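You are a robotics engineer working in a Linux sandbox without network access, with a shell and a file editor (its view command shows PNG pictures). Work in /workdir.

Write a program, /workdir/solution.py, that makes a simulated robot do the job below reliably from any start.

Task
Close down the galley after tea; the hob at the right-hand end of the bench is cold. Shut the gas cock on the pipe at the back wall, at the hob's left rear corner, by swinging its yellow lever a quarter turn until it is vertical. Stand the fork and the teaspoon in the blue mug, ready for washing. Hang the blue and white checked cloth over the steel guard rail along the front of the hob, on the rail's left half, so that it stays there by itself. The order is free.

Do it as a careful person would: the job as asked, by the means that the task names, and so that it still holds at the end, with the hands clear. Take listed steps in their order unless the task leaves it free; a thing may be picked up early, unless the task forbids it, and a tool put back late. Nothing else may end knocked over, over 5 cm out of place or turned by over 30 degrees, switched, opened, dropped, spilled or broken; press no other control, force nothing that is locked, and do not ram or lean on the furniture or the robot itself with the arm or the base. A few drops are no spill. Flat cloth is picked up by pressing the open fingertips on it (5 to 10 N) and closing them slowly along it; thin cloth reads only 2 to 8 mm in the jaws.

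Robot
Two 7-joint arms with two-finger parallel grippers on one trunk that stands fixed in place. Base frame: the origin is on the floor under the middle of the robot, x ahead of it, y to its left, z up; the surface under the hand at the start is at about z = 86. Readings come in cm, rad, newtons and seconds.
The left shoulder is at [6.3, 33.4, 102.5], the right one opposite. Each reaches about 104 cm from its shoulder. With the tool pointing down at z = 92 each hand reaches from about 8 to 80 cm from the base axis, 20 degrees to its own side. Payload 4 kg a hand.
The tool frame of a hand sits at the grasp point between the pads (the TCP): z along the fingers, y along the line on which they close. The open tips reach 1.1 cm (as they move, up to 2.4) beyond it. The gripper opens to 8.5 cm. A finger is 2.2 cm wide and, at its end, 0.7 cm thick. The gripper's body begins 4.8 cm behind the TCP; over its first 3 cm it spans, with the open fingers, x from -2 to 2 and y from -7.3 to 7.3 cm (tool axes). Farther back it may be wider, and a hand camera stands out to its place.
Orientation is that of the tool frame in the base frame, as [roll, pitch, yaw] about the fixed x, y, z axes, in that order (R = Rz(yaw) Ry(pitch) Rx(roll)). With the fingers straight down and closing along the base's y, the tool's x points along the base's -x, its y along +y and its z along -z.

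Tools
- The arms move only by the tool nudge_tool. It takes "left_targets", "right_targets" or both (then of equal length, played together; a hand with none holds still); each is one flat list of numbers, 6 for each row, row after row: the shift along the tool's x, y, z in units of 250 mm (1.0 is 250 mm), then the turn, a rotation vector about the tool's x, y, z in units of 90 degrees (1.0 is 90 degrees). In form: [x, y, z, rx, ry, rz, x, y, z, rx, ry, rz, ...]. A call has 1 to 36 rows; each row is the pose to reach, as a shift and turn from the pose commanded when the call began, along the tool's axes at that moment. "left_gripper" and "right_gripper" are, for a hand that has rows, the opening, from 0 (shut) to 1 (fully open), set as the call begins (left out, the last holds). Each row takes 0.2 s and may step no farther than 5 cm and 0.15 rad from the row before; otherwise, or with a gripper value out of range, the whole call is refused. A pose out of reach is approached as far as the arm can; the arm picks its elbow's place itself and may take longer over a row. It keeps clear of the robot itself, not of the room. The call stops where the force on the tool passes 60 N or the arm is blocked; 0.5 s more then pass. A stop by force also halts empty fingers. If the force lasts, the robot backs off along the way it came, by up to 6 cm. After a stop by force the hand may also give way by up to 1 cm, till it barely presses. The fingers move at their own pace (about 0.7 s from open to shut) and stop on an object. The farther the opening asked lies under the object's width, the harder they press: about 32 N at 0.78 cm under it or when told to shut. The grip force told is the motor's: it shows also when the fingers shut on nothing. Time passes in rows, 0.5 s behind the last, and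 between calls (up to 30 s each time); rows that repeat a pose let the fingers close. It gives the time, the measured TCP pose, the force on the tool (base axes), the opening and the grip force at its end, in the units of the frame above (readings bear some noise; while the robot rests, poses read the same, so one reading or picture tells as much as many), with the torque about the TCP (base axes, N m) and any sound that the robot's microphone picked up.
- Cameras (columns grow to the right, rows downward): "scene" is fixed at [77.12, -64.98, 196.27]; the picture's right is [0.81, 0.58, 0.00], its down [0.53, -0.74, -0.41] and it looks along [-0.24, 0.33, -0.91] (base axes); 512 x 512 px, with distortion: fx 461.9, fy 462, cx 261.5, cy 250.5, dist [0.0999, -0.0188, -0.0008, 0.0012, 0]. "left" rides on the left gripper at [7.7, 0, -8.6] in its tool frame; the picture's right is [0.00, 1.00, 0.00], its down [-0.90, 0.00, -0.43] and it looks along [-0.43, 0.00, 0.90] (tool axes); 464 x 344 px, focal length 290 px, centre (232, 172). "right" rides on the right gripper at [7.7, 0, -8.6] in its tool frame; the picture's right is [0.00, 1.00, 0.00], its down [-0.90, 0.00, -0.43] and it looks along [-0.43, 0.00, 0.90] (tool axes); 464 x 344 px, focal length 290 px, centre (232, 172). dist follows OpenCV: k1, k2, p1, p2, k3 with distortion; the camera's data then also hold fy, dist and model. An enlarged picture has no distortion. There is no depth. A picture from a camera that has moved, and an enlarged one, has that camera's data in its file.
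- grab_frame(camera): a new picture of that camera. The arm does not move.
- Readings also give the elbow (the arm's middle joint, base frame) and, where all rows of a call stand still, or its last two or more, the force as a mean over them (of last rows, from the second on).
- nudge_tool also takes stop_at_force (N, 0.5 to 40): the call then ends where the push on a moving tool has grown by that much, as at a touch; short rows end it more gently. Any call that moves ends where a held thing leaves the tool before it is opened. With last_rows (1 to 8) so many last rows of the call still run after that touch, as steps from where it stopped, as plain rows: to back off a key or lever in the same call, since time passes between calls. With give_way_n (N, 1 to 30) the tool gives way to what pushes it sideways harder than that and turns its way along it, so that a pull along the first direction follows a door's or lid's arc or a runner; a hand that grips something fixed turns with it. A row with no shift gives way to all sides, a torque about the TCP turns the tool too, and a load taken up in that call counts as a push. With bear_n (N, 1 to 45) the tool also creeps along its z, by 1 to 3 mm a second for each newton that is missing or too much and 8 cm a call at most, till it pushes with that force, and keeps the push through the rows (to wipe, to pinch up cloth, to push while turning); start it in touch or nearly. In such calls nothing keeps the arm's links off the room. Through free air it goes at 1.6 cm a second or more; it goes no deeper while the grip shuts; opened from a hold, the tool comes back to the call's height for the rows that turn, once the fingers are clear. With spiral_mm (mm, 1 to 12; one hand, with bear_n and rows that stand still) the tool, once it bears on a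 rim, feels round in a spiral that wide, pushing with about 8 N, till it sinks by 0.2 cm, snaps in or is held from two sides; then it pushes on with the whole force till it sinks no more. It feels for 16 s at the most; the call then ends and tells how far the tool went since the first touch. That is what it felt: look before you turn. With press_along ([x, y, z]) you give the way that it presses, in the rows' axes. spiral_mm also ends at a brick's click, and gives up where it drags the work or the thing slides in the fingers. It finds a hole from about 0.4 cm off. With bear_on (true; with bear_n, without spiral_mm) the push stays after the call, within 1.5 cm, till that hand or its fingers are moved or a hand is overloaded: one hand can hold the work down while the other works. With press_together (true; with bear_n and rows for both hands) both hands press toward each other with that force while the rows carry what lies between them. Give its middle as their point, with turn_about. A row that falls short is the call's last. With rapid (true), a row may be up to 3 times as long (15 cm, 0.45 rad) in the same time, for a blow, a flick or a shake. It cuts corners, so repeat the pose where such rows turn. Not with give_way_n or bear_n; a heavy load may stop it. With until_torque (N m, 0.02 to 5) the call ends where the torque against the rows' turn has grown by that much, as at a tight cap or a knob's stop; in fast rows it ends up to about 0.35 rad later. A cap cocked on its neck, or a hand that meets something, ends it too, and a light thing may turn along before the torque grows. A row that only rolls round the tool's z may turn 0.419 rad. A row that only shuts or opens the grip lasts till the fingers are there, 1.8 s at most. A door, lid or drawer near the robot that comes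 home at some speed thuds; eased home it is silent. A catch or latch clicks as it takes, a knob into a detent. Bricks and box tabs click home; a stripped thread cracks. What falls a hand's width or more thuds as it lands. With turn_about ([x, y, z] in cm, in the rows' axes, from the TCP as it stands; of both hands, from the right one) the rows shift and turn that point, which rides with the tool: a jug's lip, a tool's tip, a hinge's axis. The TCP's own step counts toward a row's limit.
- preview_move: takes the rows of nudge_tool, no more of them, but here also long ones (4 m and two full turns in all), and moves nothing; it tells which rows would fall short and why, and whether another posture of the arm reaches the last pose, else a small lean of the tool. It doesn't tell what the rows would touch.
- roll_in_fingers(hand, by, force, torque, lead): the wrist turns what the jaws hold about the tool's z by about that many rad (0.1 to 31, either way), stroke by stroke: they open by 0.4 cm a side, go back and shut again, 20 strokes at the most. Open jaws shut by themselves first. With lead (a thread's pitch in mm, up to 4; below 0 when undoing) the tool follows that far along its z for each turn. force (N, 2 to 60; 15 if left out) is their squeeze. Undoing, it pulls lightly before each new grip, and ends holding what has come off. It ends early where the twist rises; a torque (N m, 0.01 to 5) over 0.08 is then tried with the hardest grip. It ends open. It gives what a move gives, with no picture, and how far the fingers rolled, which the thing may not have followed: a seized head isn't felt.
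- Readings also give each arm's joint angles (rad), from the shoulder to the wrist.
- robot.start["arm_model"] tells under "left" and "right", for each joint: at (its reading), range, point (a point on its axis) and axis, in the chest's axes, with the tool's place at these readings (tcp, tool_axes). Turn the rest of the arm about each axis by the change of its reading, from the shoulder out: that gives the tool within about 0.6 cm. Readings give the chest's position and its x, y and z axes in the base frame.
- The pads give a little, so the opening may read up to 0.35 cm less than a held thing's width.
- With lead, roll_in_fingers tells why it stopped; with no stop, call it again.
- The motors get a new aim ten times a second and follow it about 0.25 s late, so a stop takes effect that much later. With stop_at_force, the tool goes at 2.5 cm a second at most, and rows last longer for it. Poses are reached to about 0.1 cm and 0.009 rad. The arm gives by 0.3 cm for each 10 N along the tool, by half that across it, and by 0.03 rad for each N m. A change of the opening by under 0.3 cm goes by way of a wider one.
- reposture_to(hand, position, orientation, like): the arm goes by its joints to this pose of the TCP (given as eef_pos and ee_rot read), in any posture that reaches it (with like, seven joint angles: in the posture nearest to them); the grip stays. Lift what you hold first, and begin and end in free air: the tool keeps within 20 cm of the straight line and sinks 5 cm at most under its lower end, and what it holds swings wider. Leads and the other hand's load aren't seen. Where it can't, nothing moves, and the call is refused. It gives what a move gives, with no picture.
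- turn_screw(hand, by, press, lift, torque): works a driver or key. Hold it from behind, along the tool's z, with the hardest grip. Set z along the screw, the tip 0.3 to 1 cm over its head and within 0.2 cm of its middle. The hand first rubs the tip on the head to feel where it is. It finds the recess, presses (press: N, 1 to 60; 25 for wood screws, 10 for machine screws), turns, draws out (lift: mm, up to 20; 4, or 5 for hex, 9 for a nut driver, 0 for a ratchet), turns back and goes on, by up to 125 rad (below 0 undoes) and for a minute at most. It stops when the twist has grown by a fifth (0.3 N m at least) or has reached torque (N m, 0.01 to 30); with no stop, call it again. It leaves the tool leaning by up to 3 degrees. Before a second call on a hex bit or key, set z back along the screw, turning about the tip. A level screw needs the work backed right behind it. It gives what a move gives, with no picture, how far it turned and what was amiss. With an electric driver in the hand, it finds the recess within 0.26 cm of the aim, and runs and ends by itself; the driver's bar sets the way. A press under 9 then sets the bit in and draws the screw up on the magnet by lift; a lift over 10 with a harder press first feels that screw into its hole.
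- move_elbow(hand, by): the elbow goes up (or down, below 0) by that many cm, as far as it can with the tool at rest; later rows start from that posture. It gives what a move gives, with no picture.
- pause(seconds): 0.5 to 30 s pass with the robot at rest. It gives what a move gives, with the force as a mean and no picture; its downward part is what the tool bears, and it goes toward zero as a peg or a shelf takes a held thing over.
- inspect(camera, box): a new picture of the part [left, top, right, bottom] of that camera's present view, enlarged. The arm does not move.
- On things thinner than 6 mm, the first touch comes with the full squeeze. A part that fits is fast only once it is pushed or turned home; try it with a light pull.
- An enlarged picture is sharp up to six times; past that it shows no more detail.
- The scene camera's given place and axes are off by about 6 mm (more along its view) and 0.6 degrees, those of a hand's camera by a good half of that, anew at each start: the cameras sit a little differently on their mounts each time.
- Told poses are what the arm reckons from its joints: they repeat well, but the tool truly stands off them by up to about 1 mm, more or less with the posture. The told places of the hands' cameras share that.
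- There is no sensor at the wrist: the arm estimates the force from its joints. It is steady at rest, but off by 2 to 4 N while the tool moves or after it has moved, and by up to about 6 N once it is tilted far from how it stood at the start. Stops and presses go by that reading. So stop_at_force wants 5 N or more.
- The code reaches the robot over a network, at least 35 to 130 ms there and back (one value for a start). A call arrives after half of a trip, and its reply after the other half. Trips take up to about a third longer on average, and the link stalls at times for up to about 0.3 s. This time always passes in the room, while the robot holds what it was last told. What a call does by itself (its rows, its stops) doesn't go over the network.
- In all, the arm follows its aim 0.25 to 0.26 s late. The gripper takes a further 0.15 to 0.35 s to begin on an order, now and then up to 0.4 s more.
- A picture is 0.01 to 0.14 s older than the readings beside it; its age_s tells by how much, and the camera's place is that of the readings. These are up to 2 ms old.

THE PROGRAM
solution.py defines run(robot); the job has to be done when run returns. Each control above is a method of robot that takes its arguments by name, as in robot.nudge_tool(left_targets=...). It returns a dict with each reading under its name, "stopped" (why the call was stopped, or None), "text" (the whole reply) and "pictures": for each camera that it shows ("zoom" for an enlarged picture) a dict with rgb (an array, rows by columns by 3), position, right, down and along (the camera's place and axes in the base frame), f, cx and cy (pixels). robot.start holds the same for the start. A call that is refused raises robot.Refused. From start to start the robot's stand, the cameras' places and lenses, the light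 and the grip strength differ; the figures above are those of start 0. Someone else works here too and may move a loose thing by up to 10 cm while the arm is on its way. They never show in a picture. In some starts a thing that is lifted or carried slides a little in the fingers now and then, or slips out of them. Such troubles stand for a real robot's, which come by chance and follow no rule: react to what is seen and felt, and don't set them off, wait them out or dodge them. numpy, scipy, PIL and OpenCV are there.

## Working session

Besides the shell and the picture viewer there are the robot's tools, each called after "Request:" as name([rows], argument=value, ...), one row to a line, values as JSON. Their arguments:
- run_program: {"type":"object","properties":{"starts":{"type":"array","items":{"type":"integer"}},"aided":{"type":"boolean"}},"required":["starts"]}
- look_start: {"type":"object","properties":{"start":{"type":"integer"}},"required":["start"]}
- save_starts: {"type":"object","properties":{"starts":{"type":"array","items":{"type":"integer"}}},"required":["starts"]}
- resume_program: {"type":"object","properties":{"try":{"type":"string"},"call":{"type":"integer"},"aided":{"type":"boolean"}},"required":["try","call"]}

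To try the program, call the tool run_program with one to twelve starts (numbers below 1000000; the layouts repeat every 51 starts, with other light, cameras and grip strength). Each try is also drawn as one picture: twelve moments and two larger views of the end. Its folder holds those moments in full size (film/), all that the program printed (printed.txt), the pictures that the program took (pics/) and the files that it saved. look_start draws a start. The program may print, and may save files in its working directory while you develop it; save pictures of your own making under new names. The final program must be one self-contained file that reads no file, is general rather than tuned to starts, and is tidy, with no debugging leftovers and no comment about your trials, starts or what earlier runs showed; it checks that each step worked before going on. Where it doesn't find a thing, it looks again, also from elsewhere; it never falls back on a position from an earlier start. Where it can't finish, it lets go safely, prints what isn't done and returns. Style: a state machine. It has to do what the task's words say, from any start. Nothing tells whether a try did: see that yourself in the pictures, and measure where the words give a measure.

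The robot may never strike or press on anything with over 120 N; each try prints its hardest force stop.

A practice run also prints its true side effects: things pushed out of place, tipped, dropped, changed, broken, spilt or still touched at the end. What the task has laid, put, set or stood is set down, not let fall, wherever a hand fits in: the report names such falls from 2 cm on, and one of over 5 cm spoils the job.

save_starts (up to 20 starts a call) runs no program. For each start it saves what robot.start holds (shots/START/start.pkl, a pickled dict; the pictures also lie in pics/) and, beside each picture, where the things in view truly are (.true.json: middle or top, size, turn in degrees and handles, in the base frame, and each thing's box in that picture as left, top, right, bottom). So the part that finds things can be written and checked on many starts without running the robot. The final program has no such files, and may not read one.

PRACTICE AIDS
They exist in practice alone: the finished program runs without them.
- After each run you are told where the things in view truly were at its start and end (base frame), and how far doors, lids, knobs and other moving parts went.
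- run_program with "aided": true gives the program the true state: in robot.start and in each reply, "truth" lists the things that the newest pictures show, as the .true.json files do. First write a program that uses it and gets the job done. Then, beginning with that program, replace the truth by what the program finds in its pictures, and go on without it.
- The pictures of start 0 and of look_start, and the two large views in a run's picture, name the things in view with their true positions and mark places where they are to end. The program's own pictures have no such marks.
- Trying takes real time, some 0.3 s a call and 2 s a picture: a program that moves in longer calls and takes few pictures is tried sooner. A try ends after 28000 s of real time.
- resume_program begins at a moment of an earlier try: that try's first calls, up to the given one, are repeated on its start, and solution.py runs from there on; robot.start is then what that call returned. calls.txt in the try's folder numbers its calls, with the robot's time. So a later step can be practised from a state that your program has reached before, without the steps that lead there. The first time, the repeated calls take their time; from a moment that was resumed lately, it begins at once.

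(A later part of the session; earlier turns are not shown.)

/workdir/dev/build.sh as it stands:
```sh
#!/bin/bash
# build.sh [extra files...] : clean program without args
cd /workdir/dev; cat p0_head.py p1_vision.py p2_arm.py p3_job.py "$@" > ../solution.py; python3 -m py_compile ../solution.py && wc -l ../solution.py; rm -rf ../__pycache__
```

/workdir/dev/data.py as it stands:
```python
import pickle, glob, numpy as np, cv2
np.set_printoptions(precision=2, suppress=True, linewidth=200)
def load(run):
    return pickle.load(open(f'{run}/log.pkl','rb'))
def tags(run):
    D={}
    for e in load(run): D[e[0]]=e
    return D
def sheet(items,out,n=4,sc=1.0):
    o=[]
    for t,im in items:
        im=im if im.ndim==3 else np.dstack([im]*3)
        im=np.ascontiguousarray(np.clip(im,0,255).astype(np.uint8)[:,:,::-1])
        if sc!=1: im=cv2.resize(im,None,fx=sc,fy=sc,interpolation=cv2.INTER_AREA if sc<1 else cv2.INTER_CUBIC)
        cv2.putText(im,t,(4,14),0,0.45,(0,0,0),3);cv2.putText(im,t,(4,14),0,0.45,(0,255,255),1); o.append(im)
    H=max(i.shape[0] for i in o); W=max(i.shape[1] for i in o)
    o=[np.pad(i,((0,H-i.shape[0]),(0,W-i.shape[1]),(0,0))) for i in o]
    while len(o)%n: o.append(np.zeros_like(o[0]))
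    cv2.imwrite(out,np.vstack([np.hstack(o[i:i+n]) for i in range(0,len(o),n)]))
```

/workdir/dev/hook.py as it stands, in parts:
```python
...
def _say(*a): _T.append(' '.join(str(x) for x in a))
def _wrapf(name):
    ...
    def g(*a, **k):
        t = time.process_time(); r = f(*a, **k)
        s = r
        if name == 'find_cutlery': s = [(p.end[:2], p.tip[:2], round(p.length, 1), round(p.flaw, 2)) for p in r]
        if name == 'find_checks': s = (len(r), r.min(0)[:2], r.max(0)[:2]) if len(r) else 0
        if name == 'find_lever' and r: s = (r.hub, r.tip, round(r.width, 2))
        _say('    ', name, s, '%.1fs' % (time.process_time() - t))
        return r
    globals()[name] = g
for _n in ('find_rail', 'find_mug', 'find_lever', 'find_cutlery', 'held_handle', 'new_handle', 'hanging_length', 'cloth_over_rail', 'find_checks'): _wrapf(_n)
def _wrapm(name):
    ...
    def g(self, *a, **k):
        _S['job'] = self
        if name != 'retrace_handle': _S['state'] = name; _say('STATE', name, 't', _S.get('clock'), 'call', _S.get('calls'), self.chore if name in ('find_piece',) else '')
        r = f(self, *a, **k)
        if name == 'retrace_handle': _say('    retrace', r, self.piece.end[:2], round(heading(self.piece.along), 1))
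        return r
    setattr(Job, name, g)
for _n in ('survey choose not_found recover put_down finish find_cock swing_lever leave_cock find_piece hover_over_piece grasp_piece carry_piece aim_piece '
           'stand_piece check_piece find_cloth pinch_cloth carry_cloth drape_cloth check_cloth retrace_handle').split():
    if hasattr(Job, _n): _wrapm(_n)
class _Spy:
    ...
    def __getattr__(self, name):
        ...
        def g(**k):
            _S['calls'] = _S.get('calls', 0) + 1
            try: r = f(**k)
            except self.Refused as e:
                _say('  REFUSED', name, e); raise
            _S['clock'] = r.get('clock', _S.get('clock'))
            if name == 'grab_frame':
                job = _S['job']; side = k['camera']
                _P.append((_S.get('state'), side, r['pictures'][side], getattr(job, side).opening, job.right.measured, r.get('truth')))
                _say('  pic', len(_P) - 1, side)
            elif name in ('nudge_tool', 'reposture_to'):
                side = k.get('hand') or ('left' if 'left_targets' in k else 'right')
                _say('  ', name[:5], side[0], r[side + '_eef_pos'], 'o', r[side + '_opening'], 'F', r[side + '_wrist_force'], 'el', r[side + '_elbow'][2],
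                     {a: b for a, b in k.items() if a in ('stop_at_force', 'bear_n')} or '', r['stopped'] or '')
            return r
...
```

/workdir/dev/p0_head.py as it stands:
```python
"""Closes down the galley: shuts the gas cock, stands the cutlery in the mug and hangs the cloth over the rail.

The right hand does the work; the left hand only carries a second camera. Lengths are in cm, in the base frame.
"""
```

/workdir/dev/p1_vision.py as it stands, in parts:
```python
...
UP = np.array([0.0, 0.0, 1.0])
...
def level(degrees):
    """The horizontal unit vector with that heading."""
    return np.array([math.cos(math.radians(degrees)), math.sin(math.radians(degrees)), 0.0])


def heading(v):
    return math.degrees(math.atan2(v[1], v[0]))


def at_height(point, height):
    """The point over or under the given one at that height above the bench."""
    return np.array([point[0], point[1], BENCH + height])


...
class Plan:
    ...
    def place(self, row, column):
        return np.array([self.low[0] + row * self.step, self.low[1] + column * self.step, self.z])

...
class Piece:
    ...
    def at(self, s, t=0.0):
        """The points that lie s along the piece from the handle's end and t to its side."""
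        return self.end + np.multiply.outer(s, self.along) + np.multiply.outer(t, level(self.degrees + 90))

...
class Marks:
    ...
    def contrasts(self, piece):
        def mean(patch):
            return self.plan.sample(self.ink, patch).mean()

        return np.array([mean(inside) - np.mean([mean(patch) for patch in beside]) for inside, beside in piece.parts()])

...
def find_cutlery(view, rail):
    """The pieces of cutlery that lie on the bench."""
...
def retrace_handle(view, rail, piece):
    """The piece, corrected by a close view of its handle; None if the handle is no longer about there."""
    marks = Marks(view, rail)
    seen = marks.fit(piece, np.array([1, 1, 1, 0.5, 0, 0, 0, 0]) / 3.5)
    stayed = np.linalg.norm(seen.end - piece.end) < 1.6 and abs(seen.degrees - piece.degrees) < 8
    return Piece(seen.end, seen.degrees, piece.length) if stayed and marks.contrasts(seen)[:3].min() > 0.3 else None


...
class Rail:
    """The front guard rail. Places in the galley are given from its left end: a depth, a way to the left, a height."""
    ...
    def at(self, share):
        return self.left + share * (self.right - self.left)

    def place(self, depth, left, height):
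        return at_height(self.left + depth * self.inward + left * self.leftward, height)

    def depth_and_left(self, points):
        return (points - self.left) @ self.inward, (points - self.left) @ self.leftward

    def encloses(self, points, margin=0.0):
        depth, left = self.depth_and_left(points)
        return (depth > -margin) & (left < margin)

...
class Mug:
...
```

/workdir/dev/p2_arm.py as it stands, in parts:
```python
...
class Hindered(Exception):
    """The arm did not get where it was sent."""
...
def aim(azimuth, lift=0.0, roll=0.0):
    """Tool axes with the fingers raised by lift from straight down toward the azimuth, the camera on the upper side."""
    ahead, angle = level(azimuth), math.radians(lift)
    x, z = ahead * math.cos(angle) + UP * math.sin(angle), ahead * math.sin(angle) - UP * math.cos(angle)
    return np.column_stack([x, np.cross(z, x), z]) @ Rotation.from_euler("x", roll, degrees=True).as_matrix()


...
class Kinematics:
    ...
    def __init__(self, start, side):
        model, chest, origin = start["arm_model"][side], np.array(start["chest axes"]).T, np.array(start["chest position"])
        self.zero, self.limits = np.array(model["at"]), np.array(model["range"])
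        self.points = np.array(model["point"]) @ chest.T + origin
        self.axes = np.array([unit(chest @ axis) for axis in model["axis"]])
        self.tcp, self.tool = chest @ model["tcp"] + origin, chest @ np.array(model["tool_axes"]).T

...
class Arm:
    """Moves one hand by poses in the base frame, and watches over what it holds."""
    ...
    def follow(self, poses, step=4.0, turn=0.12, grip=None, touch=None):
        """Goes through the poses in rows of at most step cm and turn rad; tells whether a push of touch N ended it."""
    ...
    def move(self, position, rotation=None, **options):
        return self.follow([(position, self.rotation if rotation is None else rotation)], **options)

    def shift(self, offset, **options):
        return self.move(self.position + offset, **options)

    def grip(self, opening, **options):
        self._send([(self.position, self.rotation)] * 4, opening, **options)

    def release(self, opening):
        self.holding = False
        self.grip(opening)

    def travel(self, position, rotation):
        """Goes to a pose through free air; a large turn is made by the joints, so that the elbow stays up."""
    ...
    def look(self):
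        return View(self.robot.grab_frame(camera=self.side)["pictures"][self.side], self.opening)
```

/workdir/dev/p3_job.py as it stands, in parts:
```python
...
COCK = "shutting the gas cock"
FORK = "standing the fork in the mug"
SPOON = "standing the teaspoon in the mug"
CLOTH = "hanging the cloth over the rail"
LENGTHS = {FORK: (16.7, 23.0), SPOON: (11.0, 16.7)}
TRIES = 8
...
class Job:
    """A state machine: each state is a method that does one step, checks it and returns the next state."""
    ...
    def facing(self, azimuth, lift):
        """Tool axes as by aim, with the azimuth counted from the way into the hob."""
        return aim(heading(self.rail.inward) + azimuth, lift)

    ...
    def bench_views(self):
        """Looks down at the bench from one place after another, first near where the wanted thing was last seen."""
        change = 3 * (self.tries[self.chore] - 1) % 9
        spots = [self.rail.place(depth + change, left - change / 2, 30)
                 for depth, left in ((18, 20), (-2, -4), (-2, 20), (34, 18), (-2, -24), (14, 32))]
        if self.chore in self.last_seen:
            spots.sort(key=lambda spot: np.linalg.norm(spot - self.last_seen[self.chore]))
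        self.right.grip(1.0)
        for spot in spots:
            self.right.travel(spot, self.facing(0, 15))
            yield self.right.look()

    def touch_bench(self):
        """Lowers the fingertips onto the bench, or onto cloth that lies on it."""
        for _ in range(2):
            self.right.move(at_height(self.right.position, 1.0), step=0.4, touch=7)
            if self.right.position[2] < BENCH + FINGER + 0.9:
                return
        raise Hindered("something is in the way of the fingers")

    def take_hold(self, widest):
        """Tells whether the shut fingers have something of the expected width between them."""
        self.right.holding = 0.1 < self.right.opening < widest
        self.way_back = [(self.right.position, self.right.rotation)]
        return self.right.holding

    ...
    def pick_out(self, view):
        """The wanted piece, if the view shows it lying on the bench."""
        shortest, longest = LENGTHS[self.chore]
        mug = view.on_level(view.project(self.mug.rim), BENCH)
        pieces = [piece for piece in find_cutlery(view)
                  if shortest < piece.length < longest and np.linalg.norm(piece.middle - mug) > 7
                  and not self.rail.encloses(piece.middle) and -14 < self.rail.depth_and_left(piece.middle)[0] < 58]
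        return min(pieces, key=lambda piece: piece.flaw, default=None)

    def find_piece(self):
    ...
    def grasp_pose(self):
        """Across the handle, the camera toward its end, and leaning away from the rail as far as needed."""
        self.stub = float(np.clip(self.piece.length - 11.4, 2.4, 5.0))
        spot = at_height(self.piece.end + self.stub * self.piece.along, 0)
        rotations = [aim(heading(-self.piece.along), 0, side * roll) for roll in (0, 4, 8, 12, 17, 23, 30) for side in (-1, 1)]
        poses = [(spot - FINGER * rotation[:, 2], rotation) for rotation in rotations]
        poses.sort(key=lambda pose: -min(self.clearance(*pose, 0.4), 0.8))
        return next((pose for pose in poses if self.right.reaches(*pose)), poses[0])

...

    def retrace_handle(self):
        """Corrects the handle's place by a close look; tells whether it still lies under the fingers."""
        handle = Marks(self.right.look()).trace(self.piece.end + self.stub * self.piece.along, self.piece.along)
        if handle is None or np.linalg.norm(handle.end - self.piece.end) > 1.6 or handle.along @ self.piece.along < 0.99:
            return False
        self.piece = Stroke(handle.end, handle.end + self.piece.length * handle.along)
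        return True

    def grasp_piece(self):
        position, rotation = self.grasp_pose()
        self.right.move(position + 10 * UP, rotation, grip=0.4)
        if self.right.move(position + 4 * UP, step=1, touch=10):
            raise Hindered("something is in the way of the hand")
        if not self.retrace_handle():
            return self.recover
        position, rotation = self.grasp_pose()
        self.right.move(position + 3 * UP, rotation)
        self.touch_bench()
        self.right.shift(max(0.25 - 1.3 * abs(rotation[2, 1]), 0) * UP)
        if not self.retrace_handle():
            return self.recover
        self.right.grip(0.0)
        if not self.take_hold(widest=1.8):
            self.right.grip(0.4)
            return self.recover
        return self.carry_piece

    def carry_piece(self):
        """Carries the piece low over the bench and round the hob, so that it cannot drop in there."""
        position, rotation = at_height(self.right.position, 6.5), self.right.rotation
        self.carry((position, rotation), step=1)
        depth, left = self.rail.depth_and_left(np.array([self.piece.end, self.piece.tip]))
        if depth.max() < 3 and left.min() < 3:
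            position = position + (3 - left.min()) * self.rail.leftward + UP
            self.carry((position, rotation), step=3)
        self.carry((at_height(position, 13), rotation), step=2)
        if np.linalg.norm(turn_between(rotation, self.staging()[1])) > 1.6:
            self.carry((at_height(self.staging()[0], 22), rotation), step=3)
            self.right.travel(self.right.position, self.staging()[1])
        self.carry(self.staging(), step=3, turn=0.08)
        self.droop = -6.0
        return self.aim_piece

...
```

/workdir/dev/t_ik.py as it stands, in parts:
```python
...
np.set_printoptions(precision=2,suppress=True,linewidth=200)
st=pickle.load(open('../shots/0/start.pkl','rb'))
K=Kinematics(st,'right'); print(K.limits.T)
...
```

```bash
cd /workdir/dev; python3 - <<'E'
s=open('p1_vision.py').read()
s=s.replace("marks.contrasts(seen)[:3].min() > 0.3","marks.contrasts(seen)[:2].min() > 0.3")
open('p1_vision.py','w').write(s)
s=open('p3_job.py').read()
def rep(a,b):
    global s
    assert s.count(a)==1,(a,s.count(a))
    s=s.replace(a,b)
rep('''        spots = [self.rail.place(depth + change, left - change / 2, 30)
                 for depth, left in ((18, 20), (-2, -4), (-2, 20), (34, 18), (-2, -24), (14, 32))]
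        if self.chore in self.last_seen:
            spots.sort(key=lambda spot: np.linalg.norm(spot - self.last_seen[self.chore]))
        self.right.grip(1.0)
        for spot in spots:
            self.right.travel(spot, self.facing(0, 15))
            yield self.right.look()
''','''        poses = [(self.rail.place(depth + change / 3, left - change, 30), self.facing(0, lift))
                 for depth, left, lift in ((18, 20, 15), (-7, -5, 13), (-5, 20, 15), (24, 18, 40), (-7, -22, 13), (12, 32, 15), (8, 8, 5))]
        if self.chore in self.last_seen:
            poses.sort(key=lambda pose: np.linalg.norm(pose[0] + 22 * pose[1][:, 2] - self.last_seen[self.chore]))
        self.right.grip(1.0)
        for pose in poses:
            self.right.travel(*pose)
            yield self.right.look()
''')
rep('''        pieces = [piece for piece in find_cutlery(view)
                  if shortest < piece.length < longest and np.linalg.norm(piece.middle - mug) > 7
                  and not self.rail.encloses(piece.middle) and -14 < self.rail.depth_and_left(piece.middle)[0] < 58]
        return min(pieces, key=lambda piece: piece.flaw, default=None)
''','''        return next((piece for piece in find_cutlery(view, self.rail)
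                     if shortest < piece.length < longest and np.linalg.norm(piece.middle - mug) > 7), None)
''')
rep("LENGTHS = {FORK: (16.7, 23.0), SPOON: (11.0, 16.7)}","LENGTHS = {FORK: (16.7, 23.0), SPOON: (12.0, 16.7)}")
rep("np.clip(self.piece.length - 11.4, 2.4, 5.0)","np.clip(self.piece.length - 10.6, 2.8, 5.0)")
rep("at_height(self.piece.end + self.stub * self.piece.along, 0)","at_height(self.piece.at(self.stub), 0)")
a=s.index("    def retrace_handle(self):"); b=s.index("    def carry_piece(self):")
s=s[:a]+'''    def grasp_piece(self):
        """Comes down on the handle, watching that it stays put, and shuts the fingers along the bench."""
        position, rotation = self.grasp_pose()
        self.right.move(position + 10 * UP, rotation, grip=0.4)
        if self.right.move(position + 4 * UP, step=1, touch=10):
            raise Hindered("something is in the way of the hand")
        self.piece = retrace_handle(self.right.look(), self.rail, self.piece)
        if self.piece is None:
            return self.recover
        position, rotation = self.grasp_pose()
        self.right.move(position + 3 * UP, rotation)
        self.touch_bench()
        if retrace_handle(self.right.look(), self.rail, self.piece) is None:
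            return self.recover
        self.right.grip(0.0)
        if not self.take_hold(widest=1.8):
            self.right.grip(0.4)
            return self.recover
        return self.carry_piece

'''+s[b:]
rep("np.array([self.piece.end, self.piece.tip])","self.piece.at(np.array([0, self.piece.length]))")
open('p3_job.py','w').write(s)
s=open('hook.py').read()
s=s.replace("s = [(p.end[:2], p.tip[:2], round(p.length, 1), round(p.flaw, 2)) for p in r]","s = [(p.end[:2], round(p.degrees), round(p.length, 1)) for p in r]\n        if name == 'retrace_handle' and r: s = (r.end[:2], round(r.degrees, 1))")
s=s.replace("'find_cutlery', 'held_handle'","'find_cutlery', 'retrace_handle', 'held_handle'").replace(" check_cloth retrace_handle'"," check_cloth'")
s=s.replace("        if name == 'retrace_handle': _say('    retrace', r, self.piece.end[:2], round(heading(self.piece.along), 1))\n","")
s=s.replace("r['stopped'] or '')","(r['stopped'] or '').replace('the force on the tool changed by as much as was asked', 'TOUCH').split(';')[0])")
open('hook.py','w').write(s)
import pickle
st=pickle.load(open('../shots/0/start.pkl','rb'))
open('resume_base.py','w').write('''

_MODEL = %r
_init = Job.__init__
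def _resume(self, robot):
    robot.start = dict(robot.start); robot.start.setdefault('arm_model', _MODEL)
    _init(self, robot)
    dy = _DY
    self.rail = Rail(np.array([38.17, -36.46 + dy, 93.96]), np.array([37.87, -83.96 + dy, 93.96]))
    self.mug = Mug(np.array([84.3, -24.2 + dy, 93.5]), 4.42)
    self.done = set(_DONE); self.survey = lambda: _FIRST(self)
Job.__init__ = _resume
'''%st['arm_model'])
E
cat > r1.py <<'E'
_DY=0; _DONE=[COCK,FORK,CLOTH]
def _FIRST(self): return self.choose
E
./build.sh hook.py resume_base.py r1.py; sed -n '88,94p;108,111p' ../runs/011_start0/calls.txt | cut -c1-150
```

```text
1291 ../solution.py
88 169.1 s grab_frame
89 171.0 s nudge_tool
90 172.4 s nudge_tool
91 174.7 s nudge_tool
92 176.0 s nudge_tool
93 177.5 s nudge_tool
94 178.3 s nudge_tool
108 200.8 s nudge_tool
109 202.2 s nudge_tool
110 204.1 s nudge_tool
111 204.9 s nudge_tool
```

Request:
resume_program(try="runs/011_start0", call=94)

```text
start 0: the program ran to its end; ended at 300 s after 70 calls; force stops 0; side effects: none; picture: runs/012_start0/film.png
truly, at the start (base frame, cm): gas cock middle [94.4, -44.7, 105.0], turned to 90.0 degrees (shut 0.0, open 90.0); fork middle [63.0, -20.0, 87.1], turned -90.0 degrees; mug blue top [84.0, -24.0, 86.4], turned -90.0 degrees; teaspoon middle [31.0, -45.0, 86.7], turned -90.0 degrees; dish cloth middle [40.0, -17.9, 86.2], its own corners [[28.4, -5.9, 86.3], [28.2, -29.6, 86.1], [51.9, -29.3, 86.1], [51.9, -7.0, 86.1]], 97% lying open; cereal bowl middle [62.0, 3.5, 89.4], turned -90.0 degrees; kitchen scale tare button middle [54.4, 21.5, 87.9], slid to -0.0 (shut 0.0, open 0.2)
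truly, at the end (base frame, cm): gas cock middle [94.4, -42.0, 107.7], turned to -0.0 degrees (shut 0.0, open 90.0); fork middle [86.4, -22.2, 93.6], turned -142.0 degrees; mug blue top [83.8, -24.3, 86.4], turned -90.0 degrees; teaspoon middle [85.2, -23.7, 92.3], turned -130.0 degrees; dish cloth middle [40.0, -17.9, 86.2], its own corners [[28.4, -5.9, 86.3], [28.2, -29.6, 86.1], [51.9, -29.3, 86.1], [51.9, -7.0, 86.1]], 97% lying open; kitchen scale tare button middle [54.4, 21.5, 87.9], slid to -0.0 (shut 0.0, open 0.2); cereal bowl middle [62.0, 3.5, 89.4], turned -90.0 degrees; kitchen scale middle [63.0, 27.0, 86.9], turned -90.0 degrees; galley light switch middle [96.4, -24.7, 122.8], turned to 0.0 degrees (shut 0.0, open 40.0); water pump switch middle [96.4, -15.3, 121.2], turned to 40.0 degrees (shut 0.0, open 40.0); flask cup middle [94.0, 7.0, 109.2], turned -90.0 degrees; enamel mug middle [83.8, -25.8, 90.0], turned -90.0 degrees; funnel middle [81.5, 7.0, 92.2], turned -90.0 degrees; spray bottle trigger middle [91.7, -0.6, 108.5], turned to -0.0 degrees (shut 0.0, open 20.0); measuring jug middle [43.0, 38.5, 93.2], turned -90.0 degrees; plastic cup middle [80.0, 38.5, 91.0], turned -90.0 degrees
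truly, parts that move: gas cock turns from 0 (shut) to 90 (open) degrees: 90 at the start, -0 to 90 on the way, -0 at the end; kitchen scale tare button slides from 0 (shut) to 2 (open) mm: -0 at the start, -0 to -0 on the way, -0 at the end; hob front left knob turns from 0 (shut) to 160 (open) degrees: 0 at the start, 0 to 0 on the way, 0 at the end; galley light switch turns from 0 (shut) to 40 (open) degrees: 0 at the start, 0 to 0 on the way, 0 at the end; water pump switch turns from 0 (shut) to 40 (open) degrees: 40 at the start, 40 to 40 on the way, 40 at the end; spray bottle trigger turns from 0 (shut) to 20 (open) degrees: -0 at the start, -0 to -0 on the way, -0 at the end; dial turns from 0 (shut) to 355 (open) degrees: 0 at the start, 0 to 0 on the way, 0 at the end
Trouble while standing the teaspoon in the mug: the thing slipped out of the fingers
Trouble while standing the teaspoon in the mug: the thing slipped out of the fingers
Done: shutting the gas cock
Done: standing the fork in the mug
Done: standing the teaspoon in the mug
Done: hanging the cloth over the rail
```

```bash
cd /workdir; cut -c1-170 runs/012_start0/log.txt | grep -v "nudge l"; cd dev; python3 -c "
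from data import *
P=load('../runs/012_start0'); sheet([(f'{i} {p[0]}',p[2]['rgb']) for i,p in enumerate(P)],'s1.png',n=6,sc=0.65)"
```

```text
STATE choose t None call None 
STATE find_piece t None call None standing the teaspoon in the mug
   nudge r [30.87, -22.25, 109.92] o 8.48 F [-0.2, 1.3, -1.9] el 144.39  
   repos r [56.34, -16.56, 115.99] o 8.48 F [-0.7, -2.1, -2.2] el 142.1  
  pic 0 right
     find_cutlery [] 1.1s
   nudge r [31.04, -41.44, 116.03] o 8.48 F [0.4, -0.2, -1.6] el 142.6  
  pic 1 right
     find_cutlery [(array([ 30.75, -29.61]), 276, np.float64(13.7))] 1.0s
STATE hover_over_piece t 191.3 call 6 
   repos r [31.09, -32.71, 107.97] o 8.48 F [0.8, -1.0, -0.6] el 144.08  
  pic 2 right
     find_cutlery [(array([ 30.34, -29.73]), 277, np.float64(13.8))] 0.9s
STATE grasp_piece t 197.3 call 8 
   nudge r [30.65, -32.94, 98.44] o 3.46 F [-0.1, 0.3, -1.1] el 144.49  
   nudge r [30.71, -32.94, 92.37] o 3.46 F [0.7, 0.0, 0.3] el 144.51 {'stop_at_force': 10} 
  pic 3 right
     retrace_handle (array([ 30.28, -29.57]), np.float64(277.0)) 0.1s
   nudge r [30.63, -32.83, 91.43] o 3.46 F [1.4, -0.4, 0.6] el 144.49  
   nudge r [30.7, -32.79, 88.31] o 3.46 F [-2.2, -1.0, 3.1] el 144.2 {'stop_at_force': 7} stopped in row 11 (right hand): TOUCH
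  pic 4 right
     retrace_handle (array([ 30.28, -29.44]), np.float64(277.1)) 0.1s
   nudge r [30.76, -32.78, 88.39] o 0.9 F [0.7, -0.8, 3.0] el 144.19  
STATE carry_piece t 208.5 call 15 
   nudge r [30.58, -32.77, 92.42] o 0.0 F [0.7, -0.8, -0.7] el 144.48  
STATE recover t 210.1 call 16 
   nudge r [30.62, -32.75, 92.56] o 0.0 F [0.4, -1.4, -0.2] el 144.48  stopped in row 2 (right hand): the held thing left the tool
   nudge r [30.51, -32.78, 110.05] o 0.0 F [-1.3, -0.1, -0.5] el 144.01  
STATE choose t 212.6 call 18 
STATE find_piece t 212.6 call 18 standing the teaspoon in the mug
   nudge r [30.52, -32.77, 110.0] o 8.51 F [-0.8, -0.4, 0.6] el 144.02  
   repos r [32.13, -44.44, 116.0] o 8.51 F [-0.1, -0.1, -1.2] el 143.61  
  pic 5 right
     find_cutlery [(array([ 30.34, -29.31]), 274, np.float64(13.8))] 0.9s
STATE hover_over_piece t 219.9 call 22 
   repos r [30.51, -32.52, 108.01] o 8.51 F [-0.4, 0.1, 0.3] el 144.09  
  pic 6 right
     find_cutlery [(array([ 30.07, -29.36]), 272, np.float64(13.8))] 0.9s
STATE grasp_piece t 224.8 call 24 
   nudge r [30.15, -32.52, 98.42] o 3.36 F [0.2, -1.7, 0.8] el 144.4  
   nudge r [30.12, -32.56, 92.42] o 3.36 F [-1.4, -0.5, 1.7] el 144.5 {'stop_at_force': 10} 
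  pic 7 right
     retrace_handle (array([ 30.1 , -29.13]), np.float64(270.2)) 0.1s
   nudge r [30.11, -32.32, 91.42] o 3.36 F [1.3, -0.3, 0.2] el 144.49  
   nudge r [30.19, -32.32, 88.32] o 3.36 F [-0.3, -0.8, 0.4] el 144.2 {'stop_at_force': 7} stopped in row 11 (right hand): TOUCH
  pic 8 right
     retrace_handle (array([ 30.12, -28.98]), np.float64(270.3)) 0.1s
   nudge r [30.1, -32.38, 88.4] o 0.83 F [0.1, -0.2, 2.4] el 144.29  
STATE carry_piece t 236.3 call 31 
   nudge r [30.07, -32.28, 92.46] o 0.0 F [-0.2, 1.6, -1.6] el 144.51  
STATE recover t 237.9 call 32 
   nudge r [30.06, -32.28, 92.47] o 0.0 F [1.2, 0.1, 0.8] el 144.51  stopped in row 1 (right hand): the held thing left the tool
   nudge r [30.04, -32.3, 110.02] o 0.0 F [-0.6, -0.9, 1.7] el 143.89  
STATE choose t 240.4 call 34 
STATE find_piece t 240.4 call 34 standing the teaspoon in the mug
   nudge r [30.01, -32.3, 110.03] o 8.51 F [-0.2, -0.1, 0.6] el 143.89  
   repos r [33.09, -47.45, 116.02] o 8.51 F [-0.5, 0.3, -2.1] el 144.0  
  pic 9 right
     find_cutlery [(array([ 30.64, -28.15]), 287, np.float64(13.9))] 1.1s
STATE hover_over_piece t 247.1 call 38 
   repos r [31.6, -31.27, 108.03] o 8.51 F [0.4, -1.3, -1.0] el 144.21  
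  pic 10 right
     find_cutlery [(array([ 30.3 , -28.09]), 287, np.float64(14.2))] 1.2s
STATE grasp_piece t 252.4 call 40 
   nudge r [31.29, -31.52, 98.39] o 3.46 F [0.8, -1.5, -0.9] el 144.51  
   nudge r [31.29, -31.49, 92.41] o 3.46 F [0.3, -0.7, 0.2] el 144.49 {'stop_at_force': 10} 
  pic 11 right
     retrace_handle (array([ 30.35, -28.08]), np.float64(285.4)) 0.1s
   nudge r [31.22, -31.55, 91.36] o 3.46 F [0.5, -1.6, 0.5] el 144.49  
   nudge r [31.37, -31.5, 88.29] o 3.46 F [1.3, 0.7, 1.5] el 144.1 {'stop_at_force': 7} stopped in row 10 (right hand): TOUCH
  pic 12 right
     retrace_handle (array([ 30.37, -27.94]), np.float64(285.3)) 0.1s
   nudge r [31.33, -31.54, 88.39] o 0.29 F [-0.7, 0.8, 4.9] el 144.1  
STATE carry_piece t 264.3 call 47 
   nudge r [31.28, -31.5, 92.56] o 0.29 F [0.4, -0.2, -0.7] el 144.49  
   nudge r [31.32, -23.2, 93.47] o 0.29 F [-0.2, -2.5, -1.6] el 144.41  
   nudge r [31.34, -23.22, 99.01] o 0.29 F [-1.0, 0.0, -1.4] el 144.58  
   nudge r [55.17, -20.03, 104.02] o 0.29 F [-0.1, -1.0, -2.8] el 142.6  
STATE aim_piece t 271.3 call 51 
   nudge r [55.13, -20.05, 104.04] o 0.29 F [-0.4, -0.8, -3.0] el 142.68  
  pic 13 left
     find_mug Mug(rim=array([ 84.33, -24.22,  93.5 ]), radius=np.float64(4.42)) 0.0s
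   nudge r [87.2, -22.12, 107.72] o 0.29 F [-2.3, -4.0, -5.6] el 132.2  
  pic 14 left
     find_mug Mug(rim=array([ 84.3 , -24.21,  93.5 ]), radius=np.float64(4.42)) 0.0s
     held_handle (-5.0, 3.700000000000002) 0.0s
   nudge r [86.98, -22.17, 105.19] o 0.29 F [-1.1, -5.3, -3.9] el 131.58  
STATE stand_piece t 278.1 call 57 
  pic 15 left
     find_mug Mug(rim=array([ 84.32, -24.2 ,  93.5 ]), radius=np.float64(4.42)) 0.0s
   nudge r [86.17, -22.77, 99.19] o 0.29 F [-1.5, -5.7, -3.8] el 129.6 {'stop_at_force': 9} 
   nudge r [85.37, -23.33, 96.77] o 0.29 F [-0.7, -6.2, -4.9] el 128.71 {'stop_at_force': 7} 
   nudge r [85.38, -23.36, 96.81] o 2.59 F [-1.9, -5.0, -4.7] el 128.7  
   nudge r [81.16, -26.18, 99.99] o 2.59 F [-2.0, -4.7, -5.7] el 132.21  
   nudge r [81.13, -26.25, 105.93] o 2.59 F [-0.3, -4.7, -6.0] el 134.9  
STATE check_piece t 287.6 call 63 
   nudge r [55.13, -20.06, 104.06] o 2.59 F [-0.6, -1.5, -1.8] el 142.59  
  pic 16 left
     new_handle 0.22136066854000092 0.0s
   nudge r [55.15, -20.01, 103.99] o 8.51 F [-0.3, -1.5, -1.4] el 142.59  
   repos r [64.24, -24.56, 116.01] o 8.51 F [-0.9, -2.7, -2.7] el 143.79  
  pic 17 right
     find_cutlery [] 1.2s
STATE choose t 298.1 call 69 
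STATE finish t 298.1 call 69 
   nudge r [64.19, -24.64, 117.98] o 8.51 F [-1.5, -2.8, -3.6] el 143.81  
```

View /workdir/dev/s1.png

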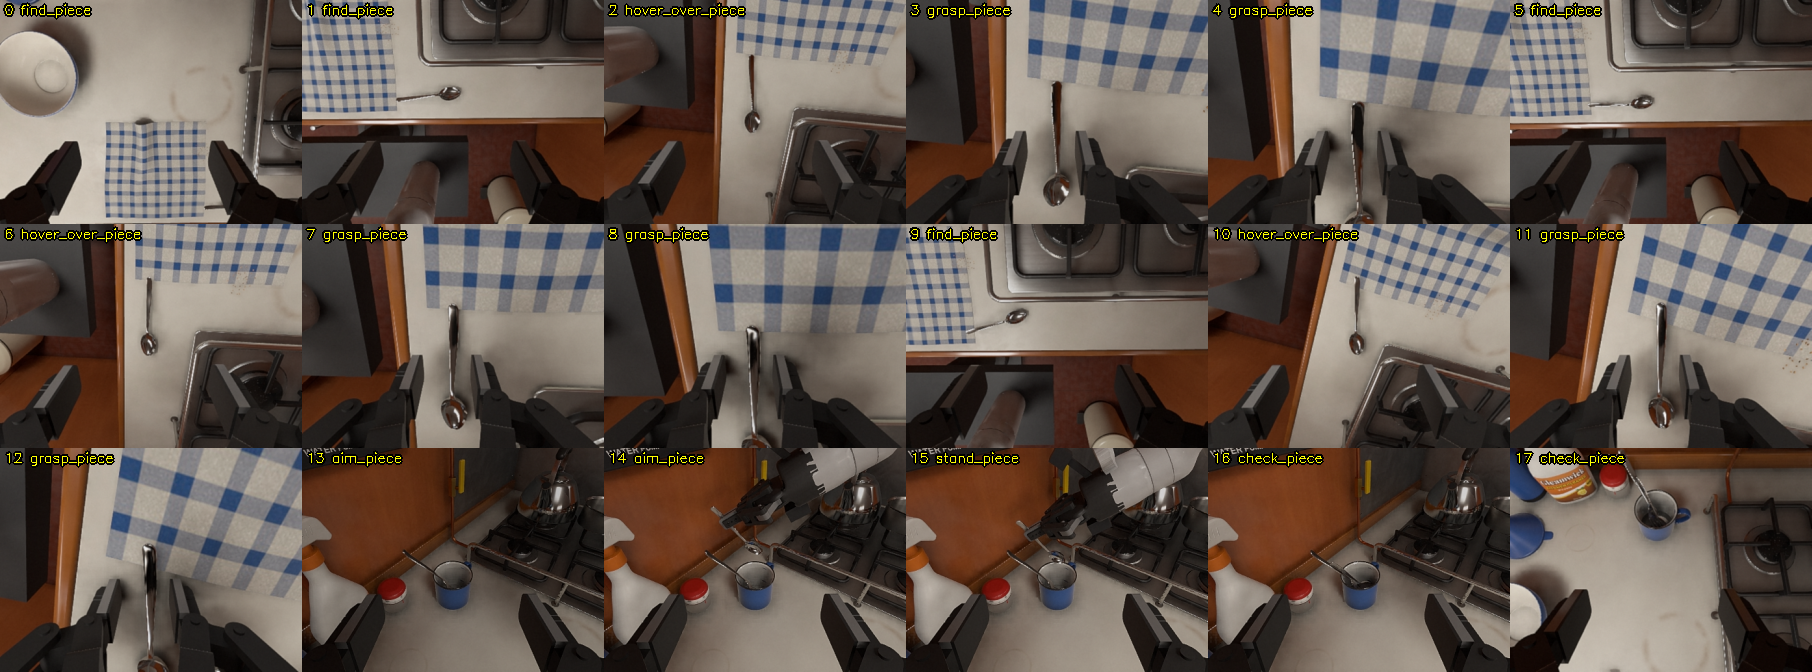

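```bash
cd /workdir; python3 - <<'E'
import json,glob
t=json.load(open(glob.glob('shots/0/pics/*scene*.true.json')[0]))
for th in (t['things'] if isinstance(t,dict) else t):
    if th['name'] in('fork','teaspoon'): print(th)
E
grep -hE "^(lifted|carried|over mug|in mug|lost|STOP|released).*(teaspoon|STOP)|^STOP" runs/010_start{1,12,5,9,2}/log.txt | cut -c1-170
cd dev; python3 -c "
from data import *
P=load('../runs/012_start0'); Q=load('../runs/011_start0')
sheet([(f'{n}',p[2]['rgb'][100:344,170:290]) for n,p in (('first',Q[26]),('011 drop',Q[30]),('3',P[3]),('7',P[7]),('11',P[11]))]+[('14',P[14][2]['rgb'][60:200,130:290])],'s1.png',n=6,sc=2.4)"
```

```text
{'name': 'fork', 'centre': [63.0, -20.0, 87.1], 'size': [19.5, 2.5, 2.2], 'yaw': -90.0, 'tilt': 0, 'foot_top_z': [86.0, 88.2], 'handles': [[63.0, -17.3, 86.7]], 'box': [297, 246, 343, 304]}
{'name': 'teaspoon', 'centre': [31.0, -45.0, 86.7], 'size': [14.0, 2.9, 1.4], 'yaw': -90.0, 'tilt': 0, 'foot_top_z': [86.0, 87.4], 'handles': [[31.0, -43.1, 86.7]], 'box': [141, 258, 180, 300]}
lifted t 132.0 teaspoon [ 30.9 -35.   90.8] yaw -91.0 tilt 2 in tool [-4.42 -0.05  1.75] open 0.84 mug [84.0, -14.0, 86.4]
carried t 137.2 teaspoon [ 52.5 -12.7 101. ] yaw -130.0 tilt 19 in tool [-4.43 -0.08  1.72] open 0.84 mug [84.0, -14.0, 86.4]
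over mug t 140.9 teaspoon [ 86.6 -11.8 103.7] yaw -146.0 tilt 57 in tool [-4.41  0.04  1.75] open 0.84 mug [84.0, -14.0, 86.4]
in mug t 146.2 teaspoon [ 84.9 -13.1  92.5] yaw -145.0 tilt 55 in tool [-4.45  0.03  1.57] open 0.84 mug [84.0, -14.0, 86.4]
released t 151.7 teaspoon [ 84.8 -13.2  92. ] yaw -145.0 tilt 50 in tool [-9.93  0.   10.87] open 2.52 mug [84.0, -14.0, 86.4]
lifted t 130.8 teaspoon [ 30.9 -44.8  86.7] yaw -89.0 tilt 18 in tool [-4.17 -0.08  5.81] open 0.0 mug [84.0, -24.0, 86.4]
STOP t 131.8 right [ 31.02 -40.62  92.51] open 0.0 stopped in row 1 (right hand): the held thing left the tool; the commanded pose is now the measured one
lost t 142.1 teaspoon [ 30.9 -44.8  86.7] yaw -89.0 tilt 18 in tool [-27.32  22.59  21.97] open 8.53 mug [84.0, -24.0, 86.4]
lifted t 162.5 teaspoon [ 31.2 -44.9  90.7] yaw -80.0 tilt 92 in tool [-4.42  0.34  1.8 ] open 0.24 mug [84.0, -24.0, 86.4]
carried t 168.6 teaspoon [ 52.8 -22.6 100.9] yaw -121.0 tilt 95 in tool [-4.23  0.09  1.81] open 0.24 mug [84.0, -24.0, 86.4]
over mug t 171.7 teaspoon [ 86.9 -21.9 103.8] yaw -132.0 tilt 99 in tool [-4.17 -0.04  1.78] open 0.24 mug [84.0, -24.0, 86.4]
in mug t 177.0 teaspoon [ 85.3 -23.1  92.5] yaw -132.0 tilt 100 in tool [-4.2   0.02  1.82] open 0.24 mug [84.0, -24.0, 86.4]
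released t 181.9 teaspoon [ 85.1 -23.   92.1] yaw -131.0 tilt 96 in tool [-9.63 -0.1  11.05] open 2.6 mug [84.0, -24.0, 86.4]
lifted t 126.5 teaspoon [ 31.1 -40.   90.7] yaw -89.0 tilt 6 in tool [-4.39  0.13  1.8 ] open 0.84 mug [84.0, -19.0, 86.4]
carried t 131.7 teaspoon [ 53.  -17.8 100.8] yaw -129.0 tilt 21 in tool [-4.25  0.21  1.83] open 0.84 mug [84.0, -19.0, 86.4]
over mug t 134.7 teaspoon [ 87.1 -17.3 103.6] yaw -143.0 tilt 58 in tool [-4.25  0.24  1.78] open 0.84 mug [84.0, -19.0, 86.4]
in mug t 139.9 teaspoon [ 85.7 -18.5  91.9] yaw -117.0 tilt 55 in tool [-4.49  0.48  2.14] open 0.0 mug [84.0, -19.0, 86.4]
released t 144.4 teaspoon [ 85.7 -18.5  91.9] yaw -117.0 tilt 55 in tool [-9.63  0.52 11.29] open 2.59 mug [84.0, -19.0, 86.4]
lifted t 121.5 teaspoon [ 31.  -45.   90.9] yaw -91.0 tilt 2 in tool [-4.42 -0.02  1.69] open 0.82 mug [84.0, -24.0, 86.4]
carried t 127.3 teaspoon [ 52.6 -22.6 100.8] yaw -130.0 tilt 19 in tool [-4.4  -0.    1.72] open 0.82 mug [84.0, -24.0, 86.4]
over mug t 130.2 teaspoon [ 86.7 -21.8 103.4] yaw -145.0 tilt 57 in tool [-4.45 -0.    1.71] open 0.82 mug [84.0, -24.0, 86.4]
in mug t 135.2 teaspoon [ 85.  -23.1  92.3] yaw -144.0 tilt 53 in tool [-4.4   0.02  1.47] open 0.82 mug [84.0, -24.0, 86.4]
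released t 140.5 teaspoon [ 84.8 -23.1  91.9] yaw -143.0 tilt 51 in tool [-9.85 -0.16 10.71] open 2.51 mug [84.0, -24.0, 86.4]
lifted t 133.3 teaspoon [ 30.9 -40.   90.7] yaw -91.0 tilt 1 in tool [-4.41 -0.1   1.9 ] open 0.84 mug [84.0, -19.0, 86.4]
carried t 138.5 teaspoon [ 52.6 -17.8 100.7] yaw -131.0 tilt 20 in tool [-4.49 -0.09  1.89] open 0.84 mug [84.0, -19.0, 86.4]
over mug t 141.5 teaspoon [ 86.8 -17.1 103.3] yaw -147.0 tilt 58 in tool [-4.6  -0.04  1.9 ] open 0.84 mug [84.0, -19.0, 86.4]
in mug t 146.8 teaspoon [ 85.  -18.4  92.2] yaw -145.0 tilt 53 in tool [-4.53 -0.05  1.58] open 0.84 mug [84.0, -19.0, 86.4]
released t 151.9 teaspoon [ 84.9 -18.5  91.9] yaw -144.0 tilt 50 in tool [-9.87  0.03 10.8 ] open 2.51 mug [84.0, -19.0, 86.4]
```

View /workdir/dev/s1.png

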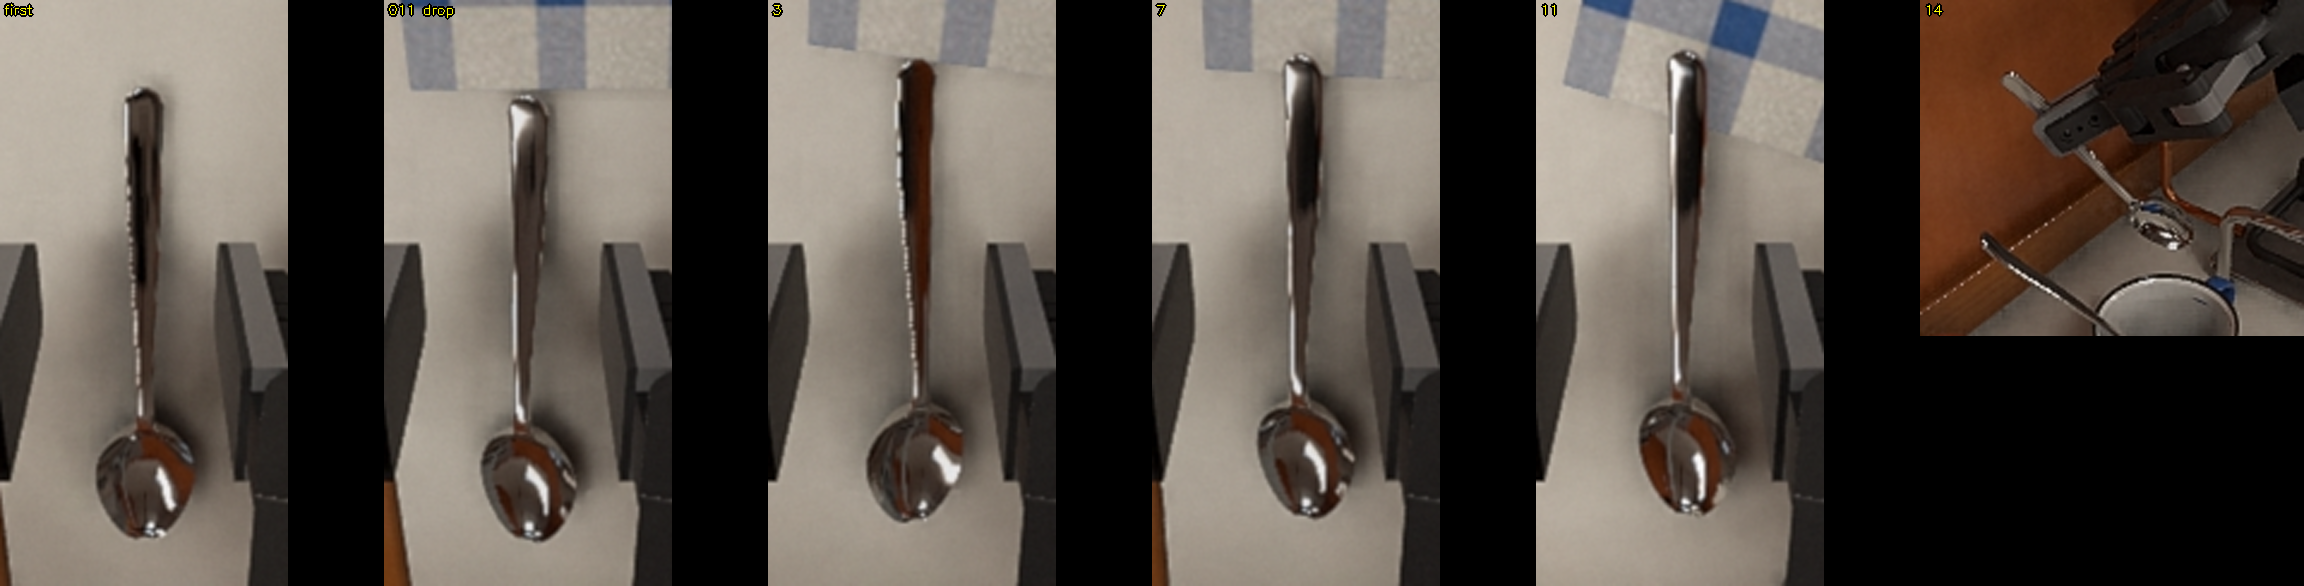

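```bash
cd /workdir/dev; cat > exp6.py <<'E'


def run(robot):
    out=[]
    R=Arm(robot,'right',(0,1.4,0)); L=Arm(robot,'left',(1.3,-1,-1))
    def truth():
        t=robot.grab_frame(camera='right')['truth']; t=t['things'] if isinstance(t,dict) else t
        return next((x for x in t if x['name']=='teaspoon'),None)
    L.travel(np.array([45,28,118.]),aim(0,20))
    R.travel(np.array([31,-38,116.]),aim(0,10)); home=np.array(truth()['centre'])+[-0.5,-2,0]
    R.travel(at_height(home+[0,3,0],14),aim(90))
    try:
      for k,stub in enumerate([3.2,5.0,6.5]*5):
        t=truth()
        if t is None: out.append('gone'); break
        u=level(t['yaw']); g=np.array(t['centre'])-u*(7-stub)
        R.move(at_height(g,3.6),aim(heading(-u)),grip=0.4)
        R.move(at_height(g,1),step=0.4,touch=7); z=R.position[2]
        R.grip(0); o=R.opening; R.holding=True; stage='lift'; t2=None
        try:
            R.shift(3*UP,step=1); stage='carry'
            back=at_height(home+[0,7-stub,0],5.5)
            R.follow([(back+[0,dy,dz],aim(90)) for dy,dz in ((0,0),(5,1),(-3,0),(5,1),(0,0))],step=2); stage='hold'
            R.grip(0); t2=truth(); R.grip(0); stage='down'
            R.move(at_height(back,2.5),step=.5); stage='ok'
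        except Slipped: pass
        out.append(f"stub {stub} tilt {t['tilt']} z {z:.2f} open {o:.2f} -> {stage} open {R.opening:.2f} "+(f"tilt {t2['tilt']}" if t2 else ''))
        R.release(0.4)
        with suppress(Hindered): R.shift(UP)
        R.move(at_height(home+[0,3,0],12),aim(90))
    except Exception as e: out.append(repr(e))
    open('log.txt','w').write('\n'.join(out)+'\n')
E
cat p1_vision.py p2_arm.py exp6.py > ../solution.py
```

```text
(no output)
```

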